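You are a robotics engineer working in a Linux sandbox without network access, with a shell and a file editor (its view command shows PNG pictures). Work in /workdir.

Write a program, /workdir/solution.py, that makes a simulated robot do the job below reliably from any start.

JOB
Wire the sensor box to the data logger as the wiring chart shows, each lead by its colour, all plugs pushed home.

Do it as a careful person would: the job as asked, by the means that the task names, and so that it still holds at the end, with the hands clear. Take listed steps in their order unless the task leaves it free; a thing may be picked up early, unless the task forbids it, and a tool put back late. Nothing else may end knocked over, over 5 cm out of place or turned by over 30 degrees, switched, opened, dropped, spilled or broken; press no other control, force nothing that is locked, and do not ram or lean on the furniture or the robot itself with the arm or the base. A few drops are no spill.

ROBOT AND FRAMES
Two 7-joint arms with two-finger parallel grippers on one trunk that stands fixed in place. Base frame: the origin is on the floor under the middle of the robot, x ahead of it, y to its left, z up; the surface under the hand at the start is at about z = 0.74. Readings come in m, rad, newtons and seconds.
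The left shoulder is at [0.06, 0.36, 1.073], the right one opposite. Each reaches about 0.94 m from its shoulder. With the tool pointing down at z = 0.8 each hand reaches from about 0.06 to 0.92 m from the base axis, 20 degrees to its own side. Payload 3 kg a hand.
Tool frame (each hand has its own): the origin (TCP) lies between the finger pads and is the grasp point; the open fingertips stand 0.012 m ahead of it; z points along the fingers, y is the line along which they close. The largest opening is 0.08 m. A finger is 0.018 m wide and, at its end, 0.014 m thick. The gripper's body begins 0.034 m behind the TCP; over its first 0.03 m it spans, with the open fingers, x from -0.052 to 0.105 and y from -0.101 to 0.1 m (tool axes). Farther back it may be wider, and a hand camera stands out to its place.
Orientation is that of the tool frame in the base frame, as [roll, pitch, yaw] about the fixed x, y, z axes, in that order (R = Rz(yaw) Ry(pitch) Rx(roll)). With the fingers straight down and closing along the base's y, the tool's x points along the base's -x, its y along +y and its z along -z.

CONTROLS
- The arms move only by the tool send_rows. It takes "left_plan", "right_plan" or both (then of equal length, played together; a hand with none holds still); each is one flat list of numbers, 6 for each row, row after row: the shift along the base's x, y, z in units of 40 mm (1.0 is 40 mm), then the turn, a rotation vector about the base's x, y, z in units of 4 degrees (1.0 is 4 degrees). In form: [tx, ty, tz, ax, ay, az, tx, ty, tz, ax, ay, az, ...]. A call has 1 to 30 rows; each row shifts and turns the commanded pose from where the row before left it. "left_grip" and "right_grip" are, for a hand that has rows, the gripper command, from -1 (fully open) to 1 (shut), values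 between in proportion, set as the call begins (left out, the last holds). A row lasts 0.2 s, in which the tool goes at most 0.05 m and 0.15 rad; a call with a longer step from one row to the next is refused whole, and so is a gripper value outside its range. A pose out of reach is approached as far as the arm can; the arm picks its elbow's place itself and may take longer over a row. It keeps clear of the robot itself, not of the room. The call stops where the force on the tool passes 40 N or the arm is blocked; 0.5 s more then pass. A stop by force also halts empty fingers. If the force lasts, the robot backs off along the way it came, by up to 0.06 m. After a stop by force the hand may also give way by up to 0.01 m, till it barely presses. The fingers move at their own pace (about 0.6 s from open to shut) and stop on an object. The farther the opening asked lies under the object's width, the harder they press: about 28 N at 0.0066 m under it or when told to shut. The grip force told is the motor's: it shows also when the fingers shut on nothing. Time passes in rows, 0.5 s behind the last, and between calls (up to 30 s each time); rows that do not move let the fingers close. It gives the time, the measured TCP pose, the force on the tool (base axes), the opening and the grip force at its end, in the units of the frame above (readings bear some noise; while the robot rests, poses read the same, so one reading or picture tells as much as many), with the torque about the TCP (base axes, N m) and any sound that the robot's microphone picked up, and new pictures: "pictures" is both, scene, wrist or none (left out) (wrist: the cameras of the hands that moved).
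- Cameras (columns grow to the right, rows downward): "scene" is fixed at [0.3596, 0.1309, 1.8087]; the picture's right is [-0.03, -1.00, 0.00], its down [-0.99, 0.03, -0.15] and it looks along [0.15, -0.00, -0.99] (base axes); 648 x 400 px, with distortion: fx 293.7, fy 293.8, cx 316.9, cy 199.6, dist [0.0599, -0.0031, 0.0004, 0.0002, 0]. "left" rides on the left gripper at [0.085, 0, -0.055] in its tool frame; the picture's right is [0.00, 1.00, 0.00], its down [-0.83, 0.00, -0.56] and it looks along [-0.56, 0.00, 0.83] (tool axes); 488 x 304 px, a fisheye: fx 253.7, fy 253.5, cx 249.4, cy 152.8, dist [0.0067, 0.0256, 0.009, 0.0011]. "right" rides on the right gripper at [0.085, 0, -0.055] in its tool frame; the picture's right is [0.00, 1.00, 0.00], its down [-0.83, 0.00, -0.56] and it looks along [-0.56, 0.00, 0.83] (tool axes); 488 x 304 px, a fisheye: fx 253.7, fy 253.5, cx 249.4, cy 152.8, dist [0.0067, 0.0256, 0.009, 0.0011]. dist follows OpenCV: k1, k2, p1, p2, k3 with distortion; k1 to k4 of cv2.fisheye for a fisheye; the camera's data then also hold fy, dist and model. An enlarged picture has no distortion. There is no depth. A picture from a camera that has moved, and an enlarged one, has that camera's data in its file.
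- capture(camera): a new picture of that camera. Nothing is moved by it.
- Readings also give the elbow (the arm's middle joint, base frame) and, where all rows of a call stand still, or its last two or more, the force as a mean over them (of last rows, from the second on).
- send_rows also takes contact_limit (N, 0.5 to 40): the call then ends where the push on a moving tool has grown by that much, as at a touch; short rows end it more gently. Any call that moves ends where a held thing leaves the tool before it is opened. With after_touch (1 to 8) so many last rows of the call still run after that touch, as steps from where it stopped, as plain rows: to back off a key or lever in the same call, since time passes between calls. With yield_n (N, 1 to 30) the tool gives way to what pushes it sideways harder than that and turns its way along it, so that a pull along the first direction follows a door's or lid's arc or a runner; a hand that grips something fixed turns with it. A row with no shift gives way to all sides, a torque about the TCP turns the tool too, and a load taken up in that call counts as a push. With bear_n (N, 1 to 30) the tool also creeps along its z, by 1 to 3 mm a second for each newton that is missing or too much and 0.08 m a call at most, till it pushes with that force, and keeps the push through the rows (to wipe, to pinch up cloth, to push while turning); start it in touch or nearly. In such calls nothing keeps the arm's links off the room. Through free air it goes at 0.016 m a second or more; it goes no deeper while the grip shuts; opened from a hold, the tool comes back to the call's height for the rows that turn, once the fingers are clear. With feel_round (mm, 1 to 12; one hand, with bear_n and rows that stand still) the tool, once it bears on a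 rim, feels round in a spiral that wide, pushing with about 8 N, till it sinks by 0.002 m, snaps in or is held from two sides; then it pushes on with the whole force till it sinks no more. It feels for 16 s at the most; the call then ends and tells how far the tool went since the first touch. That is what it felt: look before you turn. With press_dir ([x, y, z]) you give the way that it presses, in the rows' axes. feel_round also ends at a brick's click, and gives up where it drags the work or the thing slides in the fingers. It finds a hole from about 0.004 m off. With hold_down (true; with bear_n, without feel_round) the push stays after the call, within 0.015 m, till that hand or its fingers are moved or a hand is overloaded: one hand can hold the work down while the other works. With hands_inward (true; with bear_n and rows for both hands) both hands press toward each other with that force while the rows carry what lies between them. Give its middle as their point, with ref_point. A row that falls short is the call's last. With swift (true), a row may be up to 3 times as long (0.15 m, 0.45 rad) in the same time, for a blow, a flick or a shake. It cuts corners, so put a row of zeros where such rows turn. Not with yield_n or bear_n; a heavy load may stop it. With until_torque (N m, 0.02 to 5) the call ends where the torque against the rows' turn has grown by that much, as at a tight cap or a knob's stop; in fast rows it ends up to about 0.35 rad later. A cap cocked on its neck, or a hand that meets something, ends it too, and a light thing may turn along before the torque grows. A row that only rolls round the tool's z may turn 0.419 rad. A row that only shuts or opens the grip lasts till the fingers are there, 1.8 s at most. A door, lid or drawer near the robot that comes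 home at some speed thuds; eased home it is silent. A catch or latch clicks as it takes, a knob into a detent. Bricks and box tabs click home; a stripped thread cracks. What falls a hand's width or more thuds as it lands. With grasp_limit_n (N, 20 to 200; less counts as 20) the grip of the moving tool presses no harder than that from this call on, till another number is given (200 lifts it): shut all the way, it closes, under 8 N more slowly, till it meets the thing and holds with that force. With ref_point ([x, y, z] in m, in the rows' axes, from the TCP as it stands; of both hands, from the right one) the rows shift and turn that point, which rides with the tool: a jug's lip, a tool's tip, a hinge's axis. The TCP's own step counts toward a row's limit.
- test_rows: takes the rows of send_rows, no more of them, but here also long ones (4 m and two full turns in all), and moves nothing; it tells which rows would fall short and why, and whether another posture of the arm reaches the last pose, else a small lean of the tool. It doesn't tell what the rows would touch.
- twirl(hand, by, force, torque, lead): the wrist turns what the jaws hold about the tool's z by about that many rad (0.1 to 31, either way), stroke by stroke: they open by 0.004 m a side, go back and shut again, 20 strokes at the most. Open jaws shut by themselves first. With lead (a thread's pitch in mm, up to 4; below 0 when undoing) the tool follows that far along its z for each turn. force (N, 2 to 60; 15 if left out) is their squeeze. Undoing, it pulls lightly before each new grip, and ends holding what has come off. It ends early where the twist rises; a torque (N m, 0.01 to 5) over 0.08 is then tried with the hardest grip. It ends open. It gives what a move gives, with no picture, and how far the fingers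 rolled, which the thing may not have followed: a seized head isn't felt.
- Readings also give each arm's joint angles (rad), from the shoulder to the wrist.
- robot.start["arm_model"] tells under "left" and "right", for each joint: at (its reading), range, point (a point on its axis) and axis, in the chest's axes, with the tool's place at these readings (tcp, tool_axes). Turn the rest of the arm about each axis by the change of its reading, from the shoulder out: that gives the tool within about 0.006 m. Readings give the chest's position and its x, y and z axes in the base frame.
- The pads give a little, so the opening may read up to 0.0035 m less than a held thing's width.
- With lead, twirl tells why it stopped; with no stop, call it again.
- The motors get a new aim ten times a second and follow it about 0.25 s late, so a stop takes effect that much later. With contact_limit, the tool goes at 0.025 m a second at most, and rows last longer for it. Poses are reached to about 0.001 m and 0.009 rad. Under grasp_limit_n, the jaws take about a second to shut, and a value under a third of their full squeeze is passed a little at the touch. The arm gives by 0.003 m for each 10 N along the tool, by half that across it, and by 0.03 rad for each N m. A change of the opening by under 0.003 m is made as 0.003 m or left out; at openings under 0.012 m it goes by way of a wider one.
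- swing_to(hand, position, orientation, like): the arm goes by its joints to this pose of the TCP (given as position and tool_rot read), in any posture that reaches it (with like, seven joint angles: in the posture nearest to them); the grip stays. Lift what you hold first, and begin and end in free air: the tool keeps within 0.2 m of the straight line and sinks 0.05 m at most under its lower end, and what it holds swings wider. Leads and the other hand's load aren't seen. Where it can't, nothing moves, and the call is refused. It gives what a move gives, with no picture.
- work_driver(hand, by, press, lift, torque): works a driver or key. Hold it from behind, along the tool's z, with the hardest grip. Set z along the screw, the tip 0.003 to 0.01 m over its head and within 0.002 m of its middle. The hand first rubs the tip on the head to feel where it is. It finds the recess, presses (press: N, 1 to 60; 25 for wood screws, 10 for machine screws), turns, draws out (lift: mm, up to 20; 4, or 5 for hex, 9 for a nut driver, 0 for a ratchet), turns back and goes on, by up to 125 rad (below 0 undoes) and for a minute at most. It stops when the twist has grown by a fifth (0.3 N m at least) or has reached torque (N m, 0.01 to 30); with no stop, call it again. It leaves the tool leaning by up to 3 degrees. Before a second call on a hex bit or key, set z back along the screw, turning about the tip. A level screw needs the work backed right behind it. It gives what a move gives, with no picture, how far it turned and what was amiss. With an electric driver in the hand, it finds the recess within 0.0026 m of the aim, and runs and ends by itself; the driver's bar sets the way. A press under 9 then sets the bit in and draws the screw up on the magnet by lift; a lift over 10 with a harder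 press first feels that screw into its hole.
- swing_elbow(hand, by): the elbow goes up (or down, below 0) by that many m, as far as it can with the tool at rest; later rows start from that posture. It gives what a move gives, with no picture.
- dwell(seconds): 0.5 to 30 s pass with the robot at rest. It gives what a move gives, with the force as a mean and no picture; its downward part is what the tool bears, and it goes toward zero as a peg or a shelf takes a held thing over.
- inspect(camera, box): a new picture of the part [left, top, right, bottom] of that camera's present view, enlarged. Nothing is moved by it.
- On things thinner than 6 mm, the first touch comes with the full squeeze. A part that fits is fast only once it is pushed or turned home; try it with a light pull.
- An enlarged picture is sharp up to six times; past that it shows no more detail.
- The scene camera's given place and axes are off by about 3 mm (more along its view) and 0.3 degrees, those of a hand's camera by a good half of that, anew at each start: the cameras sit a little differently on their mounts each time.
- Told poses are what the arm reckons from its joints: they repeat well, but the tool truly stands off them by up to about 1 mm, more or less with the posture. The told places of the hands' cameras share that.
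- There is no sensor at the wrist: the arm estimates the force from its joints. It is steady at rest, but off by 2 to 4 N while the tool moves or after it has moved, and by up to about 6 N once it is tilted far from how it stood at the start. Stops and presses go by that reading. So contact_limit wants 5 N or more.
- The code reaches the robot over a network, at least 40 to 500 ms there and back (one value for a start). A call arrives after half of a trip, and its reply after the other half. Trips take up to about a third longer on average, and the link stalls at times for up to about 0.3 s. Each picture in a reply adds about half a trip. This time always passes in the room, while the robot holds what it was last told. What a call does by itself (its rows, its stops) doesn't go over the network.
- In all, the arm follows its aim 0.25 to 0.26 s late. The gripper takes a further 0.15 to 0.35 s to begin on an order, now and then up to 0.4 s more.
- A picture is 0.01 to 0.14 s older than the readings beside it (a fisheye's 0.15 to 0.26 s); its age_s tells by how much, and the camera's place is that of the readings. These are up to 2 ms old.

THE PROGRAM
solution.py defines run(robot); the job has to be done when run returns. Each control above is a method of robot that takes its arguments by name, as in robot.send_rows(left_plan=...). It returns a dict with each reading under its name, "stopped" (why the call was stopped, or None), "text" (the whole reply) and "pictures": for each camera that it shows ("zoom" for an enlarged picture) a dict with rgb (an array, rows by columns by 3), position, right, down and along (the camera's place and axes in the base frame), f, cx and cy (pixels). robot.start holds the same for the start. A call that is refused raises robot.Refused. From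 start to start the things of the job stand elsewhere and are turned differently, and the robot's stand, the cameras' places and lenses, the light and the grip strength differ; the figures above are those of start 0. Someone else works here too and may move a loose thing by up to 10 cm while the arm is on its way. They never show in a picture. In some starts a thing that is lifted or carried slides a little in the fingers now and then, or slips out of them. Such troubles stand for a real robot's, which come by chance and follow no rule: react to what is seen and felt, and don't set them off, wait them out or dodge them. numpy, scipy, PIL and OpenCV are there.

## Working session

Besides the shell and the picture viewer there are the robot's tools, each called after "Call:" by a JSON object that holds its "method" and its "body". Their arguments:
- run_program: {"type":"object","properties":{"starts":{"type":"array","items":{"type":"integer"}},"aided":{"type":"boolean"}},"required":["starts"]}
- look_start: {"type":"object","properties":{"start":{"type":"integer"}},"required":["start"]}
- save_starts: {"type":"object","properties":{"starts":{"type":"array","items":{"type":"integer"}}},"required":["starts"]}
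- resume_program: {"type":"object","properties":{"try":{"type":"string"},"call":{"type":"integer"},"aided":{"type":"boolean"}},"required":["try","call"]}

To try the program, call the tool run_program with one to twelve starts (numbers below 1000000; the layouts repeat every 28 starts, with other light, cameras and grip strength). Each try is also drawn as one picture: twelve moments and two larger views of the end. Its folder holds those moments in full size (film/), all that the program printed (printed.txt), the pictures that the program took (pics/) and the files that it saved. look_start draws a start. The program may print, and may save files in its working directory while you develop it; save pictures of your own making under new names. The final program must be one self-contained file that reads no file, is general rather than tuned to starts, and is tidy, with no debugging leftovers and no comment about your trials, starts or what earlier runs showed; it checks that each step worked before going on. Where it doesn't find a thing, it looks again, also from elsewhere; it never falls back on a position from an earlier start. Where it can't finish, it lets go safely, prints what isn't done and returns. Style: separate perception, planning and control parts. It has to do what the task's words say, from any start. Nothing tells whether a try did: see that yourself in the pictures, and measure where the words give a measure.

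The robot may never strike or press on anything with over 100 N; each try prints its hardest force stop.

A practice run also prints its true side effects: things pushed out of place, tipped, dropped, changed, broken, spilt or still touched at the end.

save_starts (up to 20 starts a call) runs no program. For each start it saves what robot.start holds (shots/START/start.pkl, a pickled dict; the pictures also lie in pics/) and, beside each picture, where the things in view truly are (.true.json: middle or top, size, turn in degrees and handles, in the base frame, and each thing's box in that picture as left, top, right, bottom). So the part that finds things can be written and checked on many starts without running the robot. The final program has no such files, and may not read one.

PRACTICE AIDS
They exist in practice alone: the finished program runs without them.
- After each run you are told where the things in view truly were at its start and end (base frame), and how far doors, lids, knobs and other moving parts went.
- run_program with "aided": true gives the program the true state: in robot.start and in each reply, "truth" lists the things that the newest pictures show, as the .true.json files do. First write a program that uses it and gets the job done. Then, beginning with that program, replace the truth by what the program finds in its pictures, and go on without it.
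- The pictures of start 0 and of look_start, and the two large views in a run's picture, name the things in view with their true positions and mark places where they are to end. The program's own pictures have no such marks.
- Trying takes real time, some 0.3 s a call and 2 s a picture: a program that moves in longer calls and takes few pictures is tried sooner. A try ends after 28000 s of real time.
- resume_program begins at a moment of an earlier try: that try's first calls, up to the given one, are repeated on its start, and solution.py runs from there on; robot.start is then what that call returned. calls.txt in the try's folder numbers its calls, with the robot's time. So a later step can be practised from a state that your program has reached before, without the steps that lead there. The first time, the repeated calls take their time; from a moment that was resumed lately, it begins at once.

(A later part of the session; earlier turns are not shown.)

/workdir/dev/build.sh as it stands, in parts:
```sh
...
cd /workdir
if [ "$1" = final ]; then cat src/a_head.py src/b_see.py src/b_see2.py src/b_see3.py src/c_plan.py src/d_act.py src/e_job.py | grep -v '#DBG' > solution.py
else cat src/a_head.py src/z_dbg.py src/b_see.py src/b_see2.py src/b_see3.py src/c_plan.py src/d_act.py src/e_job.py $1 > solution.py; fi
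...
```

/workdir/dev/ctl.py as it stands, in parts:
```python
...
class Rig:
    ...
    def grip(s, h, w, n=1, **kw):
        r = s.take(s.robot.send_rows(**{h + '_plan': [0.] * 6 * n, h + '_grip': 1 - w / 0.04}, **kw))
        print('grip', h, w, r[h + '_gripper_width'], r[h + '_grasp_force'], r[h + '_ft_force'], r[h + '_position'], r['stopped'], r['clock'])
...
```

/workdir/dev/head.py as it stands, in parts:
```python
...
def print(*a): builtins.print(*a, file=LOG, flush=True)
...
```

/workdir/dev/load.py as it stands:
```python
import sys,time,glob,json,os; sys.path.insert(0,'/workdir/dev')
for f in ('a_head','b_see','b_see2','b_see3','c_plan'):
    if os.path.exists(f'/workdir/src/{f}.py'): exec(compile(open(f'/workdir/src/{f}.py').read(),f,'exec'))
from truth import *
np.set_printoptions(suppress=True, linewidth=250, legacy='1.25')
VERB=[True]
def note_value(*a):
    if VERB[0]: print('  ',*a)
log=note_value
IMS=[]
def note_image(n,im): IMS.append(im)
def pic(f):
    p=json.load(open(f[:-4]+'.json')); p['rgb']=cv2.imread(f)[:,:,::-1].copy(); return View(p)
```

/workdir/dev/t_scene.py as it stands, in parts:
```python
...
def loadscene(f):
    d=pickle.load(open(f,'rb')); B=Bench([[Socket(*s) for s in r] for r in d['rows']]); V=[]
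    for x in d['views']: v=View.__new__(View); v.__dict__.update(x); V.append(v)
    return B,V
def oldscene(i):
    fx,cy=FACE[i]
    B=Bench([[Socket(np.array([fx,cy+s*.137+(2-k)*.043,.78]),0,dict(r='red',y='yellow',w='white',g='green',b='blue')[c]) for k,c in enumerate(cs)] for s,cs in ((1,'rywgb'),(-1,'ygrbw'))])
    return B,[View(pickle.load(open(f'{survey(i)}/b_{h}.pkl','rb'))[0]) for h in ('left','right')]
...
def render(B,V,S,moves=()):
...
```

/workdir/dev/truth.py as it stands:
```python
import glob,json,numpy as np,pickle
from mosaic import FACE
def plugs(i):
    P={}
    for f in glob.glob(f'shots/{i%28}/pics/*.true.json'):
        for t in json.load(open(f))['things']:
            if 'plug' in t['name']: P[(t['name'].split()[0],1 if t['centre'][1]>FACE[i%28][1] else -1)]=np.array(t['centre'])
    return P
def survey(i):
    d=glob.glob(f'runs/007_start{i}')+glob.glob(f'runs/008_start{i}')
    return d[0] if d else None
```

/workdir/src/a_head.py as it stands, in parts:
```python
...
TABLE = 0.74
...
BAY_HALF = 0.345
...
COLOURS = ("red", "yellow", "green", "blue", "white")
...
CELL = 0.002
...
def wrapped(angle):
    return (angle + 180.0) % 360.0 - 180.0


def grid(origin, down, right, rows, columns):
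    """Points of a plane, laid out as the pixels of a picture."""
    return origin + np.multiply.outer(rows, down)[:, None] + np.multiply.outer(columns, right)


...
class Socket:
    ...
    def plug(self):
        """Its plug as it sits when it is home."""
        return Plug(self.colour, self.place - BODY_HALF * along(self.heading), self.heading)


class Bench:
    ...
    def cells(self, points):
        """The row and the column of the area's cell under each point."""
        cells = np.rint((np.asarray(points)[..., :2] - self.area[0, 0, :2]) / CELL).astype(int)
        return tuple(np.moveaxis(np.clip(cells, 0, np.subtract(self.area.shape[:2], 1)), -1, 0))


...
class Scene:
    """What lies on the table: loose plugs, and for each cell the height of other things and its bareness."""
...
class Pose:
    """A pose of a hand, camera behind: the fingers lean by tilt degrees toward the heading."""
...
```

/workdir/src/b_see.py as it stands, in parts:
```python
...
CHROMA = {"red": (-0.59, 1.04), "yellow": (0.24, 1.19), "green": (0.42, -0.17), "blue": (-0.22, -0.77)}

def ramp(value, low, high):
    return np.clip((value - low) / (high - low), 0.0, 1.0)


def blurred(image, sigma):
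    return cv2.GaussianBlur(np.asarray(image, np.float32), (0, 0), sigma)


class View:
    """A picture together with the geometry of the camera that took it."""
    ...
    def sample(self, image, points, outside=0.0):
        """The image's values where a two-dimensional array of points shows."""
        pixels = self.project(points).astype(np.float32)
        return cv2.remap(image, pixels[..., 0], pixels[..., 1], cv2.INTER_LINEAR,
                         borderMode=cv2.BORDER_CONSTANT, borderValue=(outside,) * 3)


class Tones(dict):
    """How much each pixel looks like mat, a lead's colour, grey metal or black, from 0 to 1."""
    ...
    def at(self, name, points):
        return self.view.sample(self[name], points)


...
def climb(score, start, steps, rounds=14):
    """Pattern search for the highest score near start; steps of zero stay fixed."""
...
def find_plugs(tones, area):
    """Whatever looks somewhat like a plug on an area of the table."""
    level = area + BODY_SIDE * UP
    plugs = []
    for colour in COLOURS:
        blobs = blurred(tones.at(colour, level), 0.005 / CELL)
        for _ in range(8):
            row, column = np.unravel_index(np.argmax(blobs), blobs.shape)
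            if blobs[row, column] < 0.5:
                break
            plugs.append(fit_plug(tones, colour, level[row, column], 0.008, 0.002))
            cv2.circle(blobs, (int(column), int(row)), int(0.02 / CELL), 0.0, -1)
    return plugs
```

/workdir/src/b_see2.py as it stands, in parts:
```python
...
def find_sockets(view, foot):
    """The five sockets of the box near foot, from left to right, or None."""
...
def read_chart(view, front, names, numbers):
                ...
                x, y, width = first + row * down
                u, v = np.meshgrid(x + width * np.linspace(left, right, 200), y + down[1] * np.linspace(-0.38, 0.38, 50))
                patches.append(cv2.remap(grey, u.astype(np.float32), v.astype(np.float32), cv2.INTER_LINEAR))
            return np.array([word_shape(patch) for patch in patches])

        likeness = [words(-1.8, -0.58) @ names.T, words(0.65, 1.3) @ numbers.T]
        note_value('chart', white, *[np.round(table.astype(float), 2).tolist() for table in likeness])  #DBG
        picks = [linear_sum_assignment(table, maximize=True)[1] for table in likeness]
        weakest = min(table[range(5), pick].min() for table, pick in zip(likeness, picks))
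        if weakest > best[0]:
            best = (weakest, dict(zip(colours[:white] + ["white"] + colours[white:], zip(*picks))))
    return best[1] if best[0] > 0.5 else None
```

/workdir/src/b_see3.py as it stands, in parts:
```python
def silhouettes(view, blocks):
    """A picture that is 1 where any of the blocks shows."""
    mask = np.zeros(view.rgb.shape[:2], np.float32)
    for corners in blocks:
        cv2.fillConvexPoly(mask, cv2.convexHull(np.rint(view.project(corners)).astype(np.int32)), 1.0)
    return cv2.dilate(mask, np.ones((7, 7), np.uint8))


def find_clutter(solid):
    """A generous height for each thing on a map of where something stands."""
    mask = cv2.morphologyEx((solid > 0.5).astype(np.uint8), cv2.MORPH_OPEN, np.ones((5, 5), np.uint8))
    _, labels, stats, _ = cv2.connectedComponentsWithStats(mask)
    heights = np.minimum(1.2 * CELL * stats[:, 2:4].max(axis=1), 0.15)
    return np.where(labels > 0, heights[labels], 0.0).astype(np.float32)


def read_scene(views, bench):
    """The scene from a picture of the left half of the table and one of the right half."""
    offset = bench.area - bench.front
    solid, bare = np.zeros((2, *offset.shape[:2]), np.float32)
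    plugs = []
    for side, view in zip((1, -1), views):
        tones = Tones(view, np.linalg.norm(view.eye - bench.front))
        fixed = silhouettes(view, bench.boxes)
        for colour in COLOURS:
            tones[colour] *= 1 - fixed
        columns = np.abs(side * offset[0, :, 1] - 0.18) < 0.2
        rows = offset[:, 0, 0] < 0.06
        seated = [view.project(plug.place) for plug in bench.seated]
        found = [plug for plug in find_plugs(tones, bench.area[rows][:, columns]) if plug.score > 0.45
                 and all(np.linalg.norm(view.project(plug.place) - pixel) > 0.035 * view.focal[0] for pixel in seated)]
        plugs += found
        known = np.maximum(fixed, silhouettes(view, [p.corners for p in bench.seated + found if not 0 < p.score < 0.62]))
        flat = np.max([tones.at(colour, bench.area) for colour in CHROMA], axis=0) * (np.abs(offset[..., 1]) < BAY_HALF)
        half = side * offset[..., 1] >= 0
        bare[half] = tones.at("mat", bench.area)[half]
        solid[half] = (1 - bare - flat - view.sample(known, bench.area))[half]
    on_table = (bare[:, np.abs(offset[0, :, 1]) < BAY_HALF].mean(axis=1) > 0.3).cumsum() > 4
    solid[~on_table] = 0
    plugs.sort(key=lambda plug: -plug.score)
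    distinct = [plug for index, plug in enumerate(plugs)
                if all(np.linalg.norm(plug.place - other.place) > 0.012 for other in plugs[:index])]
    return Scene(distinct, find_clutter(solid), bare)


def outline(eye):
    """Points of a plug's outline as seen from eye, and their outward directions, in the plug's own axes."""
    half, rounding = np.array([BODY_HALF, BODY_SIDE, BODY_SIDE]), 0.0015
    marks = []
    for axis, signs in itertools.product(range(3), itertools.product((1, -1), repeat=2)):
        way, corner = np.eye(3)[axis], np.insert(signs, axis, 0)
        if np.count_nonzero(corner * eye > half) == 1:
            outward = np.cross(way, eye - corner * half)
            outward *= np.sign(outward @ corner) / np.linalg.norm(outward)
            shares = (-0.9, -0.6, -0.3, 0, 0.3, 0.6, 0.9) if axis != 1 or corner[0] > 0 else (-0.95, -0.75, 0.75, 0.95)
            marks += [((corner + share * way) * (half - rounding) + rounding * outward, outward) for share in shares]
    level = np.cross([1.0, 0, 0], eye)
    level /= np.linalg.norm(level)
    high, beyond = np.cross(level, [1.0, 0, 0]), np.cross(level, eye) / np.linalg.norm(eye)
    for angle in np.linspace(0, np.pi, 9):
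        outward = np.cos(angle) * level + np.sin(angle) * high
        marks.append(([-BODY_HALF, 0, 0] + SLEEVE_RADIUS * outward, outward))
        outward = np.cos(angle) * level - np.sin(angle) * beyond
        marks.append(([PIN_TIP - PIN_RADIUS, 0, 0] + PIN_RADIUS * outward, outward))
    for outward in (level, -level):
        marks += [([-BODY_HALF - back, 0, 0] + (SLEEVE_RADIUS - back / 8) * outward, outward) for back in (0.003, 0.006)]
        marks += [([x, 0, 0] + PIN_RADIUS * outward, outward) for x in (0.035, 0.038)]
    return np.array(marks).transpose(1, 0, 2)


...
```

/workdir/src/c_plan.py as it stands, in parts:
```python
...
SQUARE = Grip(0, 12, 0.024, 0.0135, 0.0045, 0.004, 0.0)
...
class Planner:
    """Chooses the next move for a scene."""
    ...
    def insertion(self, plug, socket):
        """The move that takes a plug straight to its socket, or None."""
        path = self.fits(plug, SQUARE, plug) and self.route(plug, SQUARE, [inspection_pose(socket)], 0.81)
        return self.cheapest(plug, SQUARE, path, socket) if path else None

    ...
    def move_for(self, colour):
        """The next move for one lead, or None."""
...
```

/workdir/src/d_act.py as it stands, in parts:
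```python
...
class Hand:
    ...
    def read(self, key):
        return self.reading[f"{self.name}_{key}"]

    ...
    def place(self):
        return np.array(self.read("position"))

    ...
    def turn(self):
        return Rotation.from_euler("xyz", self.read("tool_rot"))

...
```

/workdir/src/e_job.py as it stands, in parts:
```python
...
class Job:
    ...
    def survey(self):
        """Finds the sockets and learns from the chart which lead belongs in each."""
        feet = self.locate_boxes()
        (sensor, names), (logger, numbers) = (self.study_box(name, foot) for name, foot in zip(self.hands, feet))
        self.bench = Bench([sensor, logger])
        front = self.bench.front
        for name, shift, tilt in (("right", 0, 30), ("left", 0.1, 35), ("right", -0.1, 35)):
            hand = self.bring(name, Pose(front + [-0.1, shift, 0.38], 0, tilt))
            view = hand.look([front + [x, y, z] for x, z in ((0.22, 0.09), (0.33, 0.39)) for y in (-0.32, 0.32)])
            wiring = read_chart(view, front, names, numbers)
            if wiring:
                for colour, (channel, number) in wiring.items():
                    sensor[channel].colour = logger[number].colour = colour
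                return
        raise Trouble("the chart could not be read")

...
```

View /workdir/v/m.png

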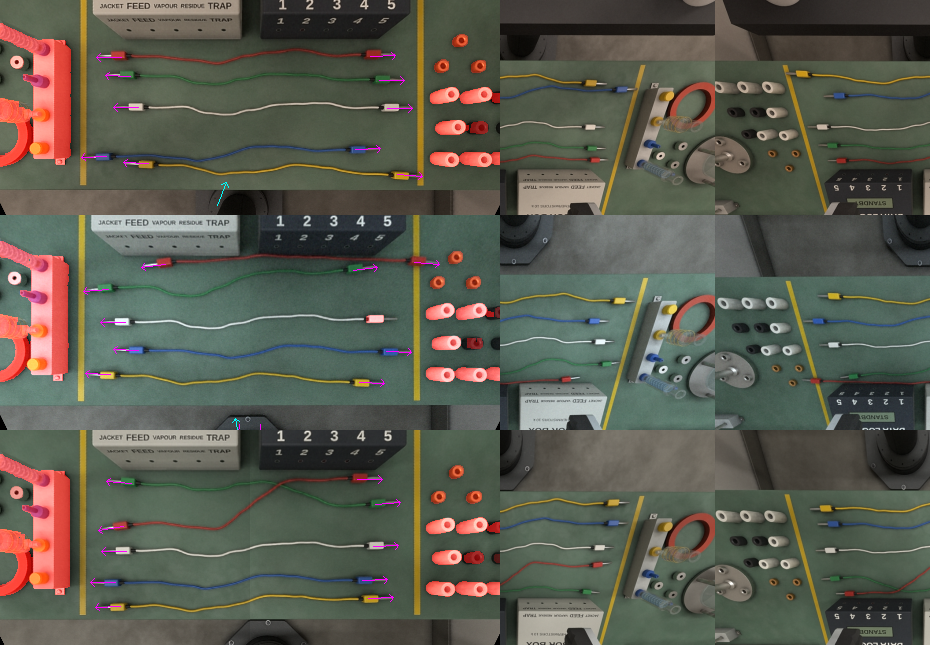

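```bash
cd /workdir; ls runs/015_start3 runs/015_start3/pics | tr '\n' ' '; python3 - <<'E'
import cv2,numpy as np,glob
f=sorted(glob.glob('runs/015_start3/dbg*chart.png'))+glob.glob('runs/015_start10/dbg*chart.png')+glob.glob('runs/015_start22/dbg*chart.png')
i=[cv2.imread(x) for x in f]
cv2.imwrite('v/m.png',cv2.resize(np.vstack([np.hstack(i[:2]),np.hstack(i[2:4])]),None,fx=.7,fy=.7,interpolation=cv2.INTER_AREA))
E
```

```text
runs/015_start3: calls.txt dbg_001_chart.png dbg_002_chart.png dbg_003_chart.png film film.png log.txt pics printed.txt scene.pkl solution.py  runs/015_start3/pics: 000_left.json 000_left.png 000_right.json 000_right.png 000_scene.json 000_scene.png 003_left.json 003_left.png 007_zoom.json 007_zoom.png 013_zoom.json 013_zoom.png 017_zoom.json 017_zoom.png 021_zoom.json 021_zoom.png 025_zoom.json 025_zoom.png 027_zoom.json 027_zoom.png 028_zoom.json 028_zoom.png 
```

View /workdir/v/m.png

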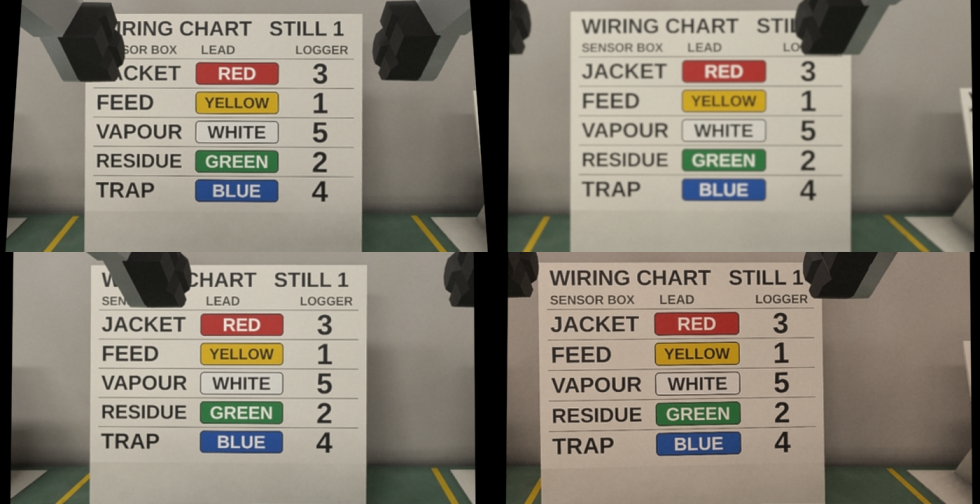

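```bash
cd /workdir; python3 - <<'E'
s=open('src/b_see2.py').read()
s=s.replace("weakest = min(table[range(5), pick].min() for table, pick in zip(likeness, picks))","weakest = min(np.sort(table[range(5), pick])[1] for table, pick in zip(likeness, picks))")
s=s.replace("best[0] > 0.5 else","best[0] > 0.65 else")
open('src/b_see2.py','w').write(s)
s=open('src/b_see.py').read()
s=s.replace('''        blobs = blurred(tones.at(colour, level), 0.005 / CELL)
        for _ in range(8):
            row, column = np.unravel_index(np.argmax(blobs), blobs.shape)
            if blobs[row, column] < 0.5:''','''        tone = tones.at(colour, level)
        blobs = blurred(tone, 0.005 / CELL) - blurred(tone, 0.02 / CELL)
        for _ in range(10):
            row, column = np.unravel_index(np.argmax(blobs), blobs.shape)
            if blobs[row, column] < 0.36:''')
open('src/b_see.py','w').write(s)
s=open('src/b_see3.py').read()
old=s[s.index('def read_scene'):s.index('def outline')]
new='''def read_scene(views, bench):
    """The scene from a picture of the left half of the table and one of the right half."""
    ahead, left = (bench.area - bench.front)[:, 0, 0], (bench.area - bench.front)[0, :, 1]
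    halves = [Tones(view, np.linalg.norm(view.eye - bench.front)) for view in views]
    bare = np.where(left > 0, *(tones.at("mat", bench.area) for tones in halves))
    in_bay = np.abs(left) < BAY_HALF
    on_table = np.cumsum(bare[:, in_bay].mean(axis=1) > 0.3) > 4
    plugs, explained = [], []
    for side, tones in zip((1, -1), halves):
        fixed = silhouettes(tones.view, bench.boxes + [plug.corners for plug in bench.seated])
        for colour in COLOURS:
            tones[colour] *= 1 - fixed
        found = find_plugs(tones, bench.area[on_table & (ahead < 0.06)][:, np.abs(side * left - 0.18) < 0.2])
        plugs += [plug for plug in found if plug.score > 0.5]
        known = fixed + silhouettes(tones.view, [plug.corners for plug in found if plug.score > 0.62])
        leads_and_tape = np.max([tones.at(colour, bench.area) for colour in CHROMA], axis=0) * in_bay
        explained.append(tones.view.sample(known, bench.area) + leads_and_tape)
    plugs.sort(key=lambda plug: -plug.score)
    distinct = [plug for index, plug in enumerate(plugs)
                if all(np.linalg.norm(plug.place - other.place) > 0.012 for other in plugs[:index])]
    return Scene(distinct, find_clutter((1 - bare - np.where(left > 0, *explained)) * on_table[:, None]), bare)


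'''
s=s.replace(old,new)
open('src/b_see3.py','w').write(s)
s=open('src/e_job.py').read()
s=s.replace('(("right", 0, 30), ("left", 0.1, 35), ("right", -0.1, 35))','(("right", 0.0, 38), ("left", 0.1, 42), ("right", -0.1, 42))')
open('src/e_job.py','w').write(s)
E
cat > dev/t_plan.py <<'E'
__name__='x'; exec(open('dev/t_scene.py').read())
SH=dict(left=np.array([.06,.36,1.073]),right=np.array([.06,-.36,1.073]))
def desc(B,m):
    if m is None: return 'NONE'
    f=B.front; p=m.plug; e=m.path[-1]
    s=f"{p.colour[0]}({(f[0]-p.place[0])*1e3:.0f},{(p.place[1]-f[1])*1e3:.0f},{p.heading:.0f}){m.hand[0].upper()}"
    if m.socket: return s+f" in z{m.path[0].place[2]:.2f} c{m.cost:.1f}"
    return s+f" g{m.grip.turn}/{m.grip.tilt} n{len(m.path)} z{m.path[0].place[2]:.2f}->({(f[0]-e.place[0])*1e3:.0f},{(e.place[1]-f[1])*1e3:.0f},{wrapped(e.heading-m.grip.turn):.0f}) c{m.cost:.1f}"
if sys.argv[0].endswith('t_plan.py'):
  ims=[]
  for i in [int(a) for a in sys.argv[1:]] or range(28):
    if os.path.exists(f'runs/015_start{i}'): B,V=loadscene(f'runs/015_start{i}/scene.pkl')
    elif survey(i): B,V=oldscene(i)
    else: continue
    S=read_scene(V,B); n=len(S.plugs); S.plugs=[p for c in COLOURS for p in [q for q in S.plugs if q.colour==c][:2]]
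    t=time.time(); P=Planner(B,S,SH,Counter()); M=[P.move_for(c) for c in COLOURS]; t=time.time()-t
    print(i,n,len(S.plugs),f'{t:.1f}s',' | '.join(desc(B,m) for m in M if m is None or not m.socket or m.cost>.6))
    ims.append(render(B,V,S,[m for m in M if m and not m.socket]))
  ims=ims[:8]; ims+=[ims[0]*0]*(len(ims)%2)
  cv2.imwrite('v/m.png',np.vstack([np.hstack(ims[k:k+2]) for k in range(0,len(ims),2)])[:,:,::-1])
E
python3 dev/t_plan.py
```

```text
0 11 10 0.3s r(105,-241,-88)R g128/12 n3 z0.79->(142,-201,-90) c0.8 | NONE | g(56,-299,-87)R g180/12 n3 z0.82->(140,-204,-90) c0.8 | b(213,-260,-90)L g52/12 n3 z0.79->(182,-199,-90) c0.8
1 10 10 0.5s r(120,-213,-88)L g0/12 n4 z0.79->(94,-138,-30) c0.5 | y(242,240,87)L g-90/22 n3 z0.79->(195,161,75) c1.5 | g(67,159,97)L g-90/22 n4 z0.79->(104,64,45) c0.9
2 10 10 1.1s r(125,-214,-90)R g128/12 n3 z0.79->(191,-162,-60) c1.0 | g(65,-238,-90)R g90/22 n4 z0.88->(175,-160,-90) c2.1 | b(205,-225,-92)L g0/12 n4 z0.79->(192,-176,-60) c1.1 | w(157,-241,-91)R g-90/22 n4 z0.88->(186,-157,-60) c2.0
3 10 10 0.3s r(112,252,98)L g-52/12 n4 z0.92->(192,199,75) c1.1 | y(255,-238,-88)R g-90/22 n3 z0.79->(185,-180,-90) c0.8 | g(69,-251,-85)R g128/12 n4 z0.88->(121,-202,-75) c0.5
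4 11 10 0.1s g(3,-335,-82)R g180/12 n3 z0.82->(180,-144,-90) c0.6
5 10 10 0.5s r(114,-286,-88)R g90/22 n3 z0.79->(145,-201,-75) c1.1 | y(239,-254,-90)R g-128/12 n3 z0.79->(148,-181,-90) c0.9 | g(76,-238,-90)R g128/12 n4 z0.79->(152,-181,-90) c0.9 | b(206,-277,-91)R g90/22 n3 z0.79->(155,-180,-90) c1.2 | w(165,238,89)L g-90/22 n3 z0.79->(165,101,75) c1.7
6 11 10 0.5s r(101,-148,-105)L g52/12 n4 z0.88->(152,-139,-90) c0.4 | g(53,-236,-89)L g90/22 n4 z0.92->(155,-140,-90) c1.1 | NONE
7 10 10 0.4s r(114,217,92)R g-90/22 n4 z0.79->(195,220,90) c1.4 | g(80,212,95)L g-90/22 n3 z0.79->(145,121,75) c0.9 | b(228,233,93)R g52/12 n3 z0.79->(188,199,90) c0.5
8 11 10 0.3s r(101,-228,-88)R g128/12 n3 z0.79->(162,-161,-90) c0.4 | g(48,-216,-87)L g90/22 n4 z0.79->(165,-160,-90) c0.9 | w(134,-283,-87)L g-52/12 n3 z0.79->(168,-259,-90) c0.5
9 10 10 0.7s r(125,-261,-93)R g-128/12 n3 z0.79->(228,-181,-90) c0.6 | g(59,214,88)L g-90/22 n3 z0.79->(155,121,75) c1.2 | b(190,264,90)R g-52/12 n3 z0.79->(212,239,90) c0.9 | w(157,-224,-91)L g0/12 n4 z0.92->(230,-175,-90) c0.8
10 10 10 0.2s r(31,-243,-89)L g90/28 n4 z0.88->(167,-160,-90) c1.5 | g(71,239,89)R g-90/12 n4 z0.88->(173,180,90) c1.0
11 10 10 0.3s r(115,-240,-91)R g-128/12 n3 z0.79->(228,-141,-90) c0.8 | g(44,185,94)R g-90/22 n4 z0.79->(145,141,75) c1.1 | w(149,-210,-88)R g52/12 n3 z0.79->(182,-179,-75) c1.2
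12 12 10 1.0s r(111,-246,-100)R g128/12 n4 z0.79->(132,-181,-90) c0.4 | y(245,236,88)R g-52/12 n3 z0.79->(132,180,60) c1.1 | g(52,-189,-92)L g90/22 n4 z0.79->(125,-121,-75) c0.8 | b(212,-227,-90)L g0/12 n4 z0.79->(130,-175,-90) c0.3
13 10 10 1.0s r(119,-208,-90)R g128/12 n4 z0.79->(182,-61,-90) c0.9 | g(94,151,98)L g-128/12 n4 z0.79->(192,61,90) c0.9 | w(154,-214,-90)L g90/22 n4 z0.79->(194,-222,-60) c1.2
15 11 10 0.4s NONE | NONE | NONE | NONE | NONE
17 9 9 0.3s r(32,-229,-89)L g90/28 n5 z0.79->(167,-220,-90) c1.1 | NONE | g(79,-244,-90)R g128/12 n3 z0.79->(162,-201,-90) c0.5 | b(188,242,90)L g90/12 n3 z0.82->(227,120,90) c1.5 | w(147,233,94)L g90/12 n3 z0.79->(217,159,75) c2.1
18 11 10 0.3s g(6,-300,-85)R g180/12 n4 z0.79->(108,-284,-60) c0.6 | NONE | w(163,-234,-91)L g-52/12 n3 z0.79->(148,-159,-90) c0.8
20 10 10 0.9s r(101,-202,-105)L g90/22 n4 z0.79->(135,-181,-75) c0.7 | y(234,-250,-87)L g90/22 n3 z0.79->(135,-160,-90) c1.0 | g(62,-190,-102)R g128/12 n4 z0.79->(121,-122,-75) c0.7 | b(198,-221,-90)L g0/12 n4 z0.79->(130,-155,-90) c0.3 | w(162,-255,-89)R g-128/12 n3 z0.79->(128,-161,-90) c0.6
21 10 10 0.5s r(103,-233,-89)L g52/12 n4 z0.79->(142,-219,-90) c0.4 | g(61,-204,-91)R g90/22 n4 z0.79->(135,-140,-90) c0.7 | w(33,189,92)L g-90/22 n3 z0.79->(145,141,75) c1.2
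22 10 10 0.2s NONE | g(29,-207,-84)R g90/28 n4 z0.88->(157,-142,-75) c1.8 | w(128,-247,-89)R in z0.81 c0.7
23 10 10 0.2s g(40,-272,-90)R g90/22 n4 z0.79->(185,-140,-90) c1.1
25 10 10 0.4s r(138,-190,-109)L g0/12 n4 z0.79->(84,-159,-15) c1.2 | g(90,213,87)L g-52/12 n3 z0.79->(122,179,75) c0.9 | b(196,-250,-90)R g90/12 n3 z0.79->(233,-181,-75) c1.8 | w(165,-225,-91)R g128/12 n3 z0.79->(231,-182,-75) c1.5
26 10 10 0.2s g(66,-271,-91)R g128/12 n3 z0.79->(142,-141,-90) c0.6 | w(102,-284,-95)R g90/12 n3 z0.79->(173,-261,-75) c1.3
27 10 10 0.4s r(104,205,100)L g-128/12 n4 z0.88->(131,182,75) c1.2 | g(55,222,122)L g-128/12 n3 z0.79->(132,101,90) c0.7
```

```bash
cd /workdir; python3 dev/t_plan.py 0 5 15 17 3 18 >/dev/null; cat > /tmp/t.py <<'E'
exec(open('dev/t_plan.py').read())
for i in (0,5,3):
    B,V=oldscene(i) if i!=3 else loadscene(f'runs/015_start{i}/scene.pkl')
    S=read_scene(V,B); S.plugs=[p for c in COLOURS for p in [q for q in S.plugs if q.colour==c][:2]]
    P=Planner(B,S,SH,Counter())
    for p in S.plugs:
        pose=SQUARE.pose(p); sh=P.shapes[SQUARE.opening]; pts=pose.place+pose.turn.apply(sh); r=P.reliefs[p][B.cells(pts)]; bad=pts[:,2]<=TABLE+.001+r
        so=[s for s in B.sockets if s.colour==p.colour][int(p.place[1]<B.front[1])]
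        print(i,p.colour,(p.place-B.front).round(3),bad.sum(),sh[bad][:2].round(3).tolist(),r[bad][:2],desc(B,P.insertion(p,so)))
E
python3 /tmp/t.py
```

```text
0 red [-0.105 -0.241  0.007] 3 [[-0.03, 0.101, -0.046], [-0.013, 0.101, -0.035]] [0.09 0.09] NONE
0 red [-0.123  0.253  0.007] 0 [] [] r(123,253,92)L in z0.88 c0.5
0 yellow [-0.249 -0.216  0.007] 0 [] [] y(249,-216,-89)L in z0.84 c0.0
0 yellow [-0.256  0.279  0.007] 64 [[0.009, 0.012, -0.01], [0.009, 0.012, -0.028]] [0.15 0.15] NONE
0 green [-0.056 -0.299  0.007] 4 [[0.03, 0.063, -0.046], [0.03, 0.076, -0.046]] [0.09 0.09] NONE
0 green [-0.075  0.195  0.007] 15 [[-0.03, -0.101, -0.046], [-0.013, -0.101, -0.035]] [0.09 0.09] NONE
0 blue [-0.218  0.235  0.007] 0 [] [] b(218,235,91)R in z0.81 c0.2
0 blue [-0.213 -0.26   0.007] 3 [[0.0, -0.026, 0.012], [0.009, -0.026, 0.012]] [0.014 0.014] NONE
0 white [-0.162 -0.246  0.007] 0 [] [] w(162,-246,-90)L in z0.81 c0.0
0 white [-0.164  0.25   0.007] 0 [] [] w(164,250,90)R in z0.81 c0.5
5 red [-0.114 -0.286  0.007] 1 [[0.009, 0.028, 0.002]] [0.014] NONE
5 red [-0.129  0.215  0.007] 1 [[-0.009, 0.026, 0.012]] [0.014] NONE
5 yellow [-0.247  0.245  0.007] 0 [] [] y(247,245,92)L in z0.81 c0.6
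5 yellow [-0.239 -0.254  0.007] 1 [[-0.009, 0.026, 0.012]] [0.014] NONE
5 green [-0.072  0.264  0.007] 9 [[0.0, -0.101, -0.035], [0.013, -0.101, -0.035]] [0.09 0.09] NONE
5 green [-0.076 -0.238  0.007] 15 [[-0.03, 0.076, -0.046], [-0.013, 0.076, -0.035]] [0.09 0.09] NONE
5 blue [-0.206 -0.277  0.007] 5 [[0.009, 0.028, 0.002], [-0.009, -0.026, 0.012]] [0.014 0.014] NONE
5 blue [-0.196  0.222  0.007] 3 [[-0.009, -0.026, 0.012], [0.0, -0.026, 0.012]] [0.014 0.014] NONE
5 white [-0.169 -0.262  0.007] 0 [] [] w(169,-262,-91)L in z0.81 c0.5
5 white [-0.165  0.238  0.007] 8 [[-0.009, 0.026, 0.012], [0.0, 0.026, 0.012]] [0.014 0.014] NONE
3 red [-0.018 -0.216  0.007] 67 [[-0.009, 0.019, 0.012], [-0.009, 0.02, 0.002]] [0.09 0.09] NONE
3 red [-0.112  0.252  0.007] 0 [] [] r(112,252,98)L in z0.81 c0.7
3 yellow [-0.255 -0.238  0.007] 1 [[0.009, 0.028, 0.002]] [0.014] NONE
3 yellow [-0.272  0.258  0.007] 0 [] [] y(272,258,92)L in z0.81 c0.6
3 green [-0.069 -0.251  0.007] 14 [[-0.013, 0.076, -0.035], [0.0, 0.076, -0.035]] [0.09 0.09] NONE
3 green [-0.027  0.237  0.007] 50 [[-0.009, -0.022, -0.01], [-0.009, -0.029, -0.028]] [0.09 0.09] NONE
3 blue [-0.219 -0.226  0.007] 0 [] [] b(219,-226,-89)L in z0.81 c0.2
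3 blue [-0.224  0.269  0.007] 0 [] [] b(224,269,90)L in z0.81 c0.4
3 white [-0.151 -0.248  0.007] 0 [] [] w(151,-248,-89)L in z0.81 c0.4
3 white [-0.161  0.247  0.007] 0 [] [] w(161,247,90)L in z0.81 c0.5
```

View /workdir/v/m.png

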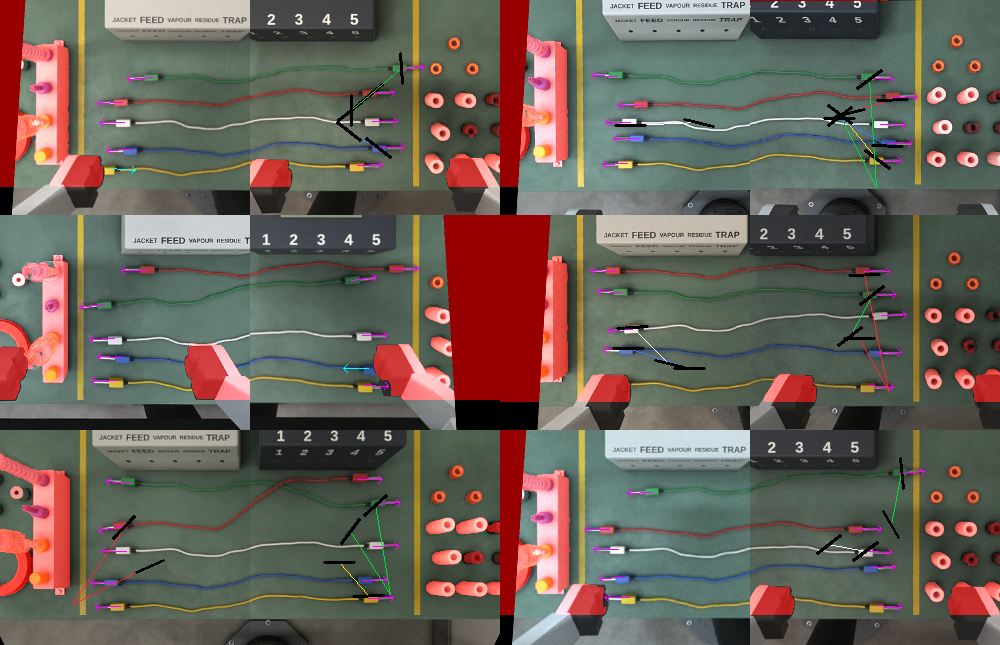

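```bash
cd /workdir; cat > /tmp/t.py <<'E'
exec(open('dev/load.py').read())
ims=[]
for i,h in ((0,'left'),(1,'right'),(10,'right')):
    s=pickle.load(open(f'shots/{i}/start.pkl','rb')); v=View(s['pictures'][h])
    p=np.array(s[h+'_position']); R=Rotation.from_euler('xyz',s[h+'_tool_rot'])
    g=grid(np.array([0.009,0,0]),[0,0,-1],[0,1,0],np.arange(-.025,.04,.0002),np.arange(-.08,.08,.0002))
    ims.append(v.sample(v.rgb,p+g@R.as_matrix().T))
# zoom picture with open fingers
v=pic('runs/014_start10/pics/016_zoom.png')
cv2.imwrite('v/m.png',np.clip(np.vstack(ims)[:,:,::-1]*1.5,0,255))
E
python3 /tmp/t.py
```

```text
[ WARN:0@0.593] global loadsave.cpp:1063 imwrite_ Unsupported depth image for selected encoder is fallbacked to CV_8U.
```

View /workdir/v/m.png

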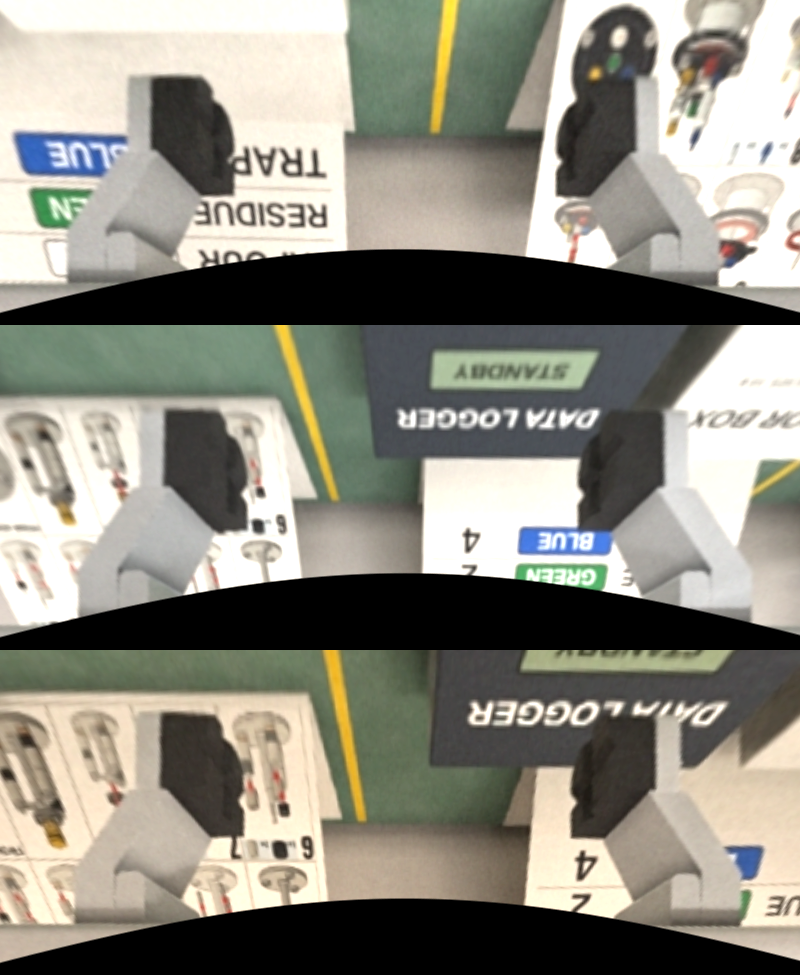

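```bash
cd /workdir; cat >> src/b_see3.py <<'E'


def mount_error(view, place, turn, opening):
    """How far a hand's camera sits off its told place, in the tool frame, judged by the edges of the finger pads."""
    shares = np.linspace(0, 1, 8)[:, None]
    edges = [(np.add(start, shares * np.subtract(end, start)), np.tile(outward, (len(shares), 1)))
             for start, end, outward in PAD_EDGES]
    points, outward = (np.vstack(part) for part in zip(*edges))
    points = points + [0, opening / 2, 0]
    points, outward = (np.vstack([part, part * [1, -1, 1]]) for part in (points, outward))
    grey, matrix = blurred(view.rgb.mean(axis=2), 0.6), turn.as_matrix()

    def score(errors):
        dark, light = (view.sample(grey, place + (points + gap * outward - errors[:, None]) @ matrix.T)
                       for gap in (-0.0005, 0.0005))
        return np.sqrt(np.maximum(light - dark, 0)).mean(axis=1)

    errors = np.array(list(itertools.product(np.arange(-0.009, 0.0091, 0.0007), repeat=3)))
    return climb(score, errors[np.argmax(score(errors))], (0.0004,) * 3, 24)[0]
E
python3 - <<'E'
s=open('src/b_see.py').read()
s=s.replace('''

def ramp(''','''
# Edges of a finger's black pad against its grey metal: from, to and toward the metal, in the tool frame of a shut hand.
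PAD_EDGES = (((0.009, 0.0102, 0.0), (0.009, 0.0102, 0.01), (0, 1, 0)),
             ((0.009, 0.0085, -0.0047), (0.009, 0.0025, -0.0107), (0, 0.71, -0.71)))


def ramp(''',1).replace('-0.77)}\n\n','-0.77)}\n',1)
open('src/b_see.py','w').write(s)
E
cat > /tmp/t.py <<'E'
exec(open('dev/load.py').read())
E={};ims=[]
for i in range(28):
  for h in ('left','right'):
    s=pickle.load(open(f'shots/{i}/start.pkl','rb')); v=View(s['pictures'][h])
    p=np.array(s[h+'_position']); R=Rotation.from_euler('xyz',s[h+'_tool_rot'])
    E[i,h]=e=mount_error(v,p,R,s[h+'_gripper_width'])
    g=grid(np.array([0.009,0,0])-e,[0,0,-1],[0,1,0],np.arange(-.015,.02,.0001),np.arange(.03,.06,.0001))
    ims.append(v.sample(v.rgb,p+g@R.as_matrix().T))
A=np.array(list(E.values()))*1e3; print(A.mean(0),A.std(0),np.abs(A).max(0)); 
print((A@np.array([[-.83,0,-.56],[0,1,0],[-.56,0,.83]]).T).std(0))
m=np.clip(np.mean(ims,0)*2,0,255).astype(np.uint8)
for a,b,_ in PAD_EDGES:
    for q in (a,b): cv2.circle(m,(int((q[1]+.01)*1e4),int((.015-q[2])*1e4)),2,(255,0,255),-1)
cv2.imwrite('v/m.png',m[:,:,::-1])
for i in (10,22,17,3):
    F=sorted(glob.glob(f'runs/014_start{i}/pics/*.png'))[-7:]; V=[pic(f) for f in F]
    for v,h,sg in zip(V[5:],('left','right'),(1,-1)):
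        v.eye+=Pose(0,0,12).turn.apply(E[i,h]); print(i,h,(E[i,h]*1e3).round(1),FACE[i][0],round(FACE[i][1]+sg*.137,4),end=''); find_sockets(v,np.array([FACE[i][0],FACE[i][1]+sg*.137,.74]))
E
python3 /tmp/t.py
```

```text
[1.35096523 0.43762556 0.87557024] [1.79148926 1.46233714 2.02492767] [5.07265625 3.33925781 5.3625    ]
[1.18425369 1.46233714 2.43425213]
10 left [0.6 2.1 2.7] 0.535 0.0755   sockets [ 0.5345  0.0748 -0.0225  0.043 ] 0.97958577
10 right [ 0.9 -1.6 -1.7] 0.535 -0.1985   sockets [ 0.5315 -0.1949 -0.2815  0.0425] 0.70368224
22 left [ 1.3  1.6 -0.9] 0.735 0.1255   sockets [ 0.7328  0.1261 -0.0896  0.0429] 0.9402811
22 right [ 2.   1.7 -1.6] 0.735 -0.1485   sockets [ 0.7326 -0.1451  0.0464  0.0428] 0.6979553
17 left [ 1.3 -0.8  3.2] 0.585 0.2755   sockets [0.5805 0.2764 0.0693 0.0423] 0.97129834
17 right [0.3 1.7 1.4] 0.585 0.0015   sockets [0.5816 0.0033 0.2505 0.0427] 0.77830136
3 left [-0.8 -0.7  1.2] 0.685 0.2255   sockets [0.6839 0.2259 0.2507 0.0431] 0.8483866
3 right [ 3.   0.6 -2.2] 0.685 -0.0485   sockets [ 0.6823 -0.0456  0.1035  0.0426] 0.75587225
```

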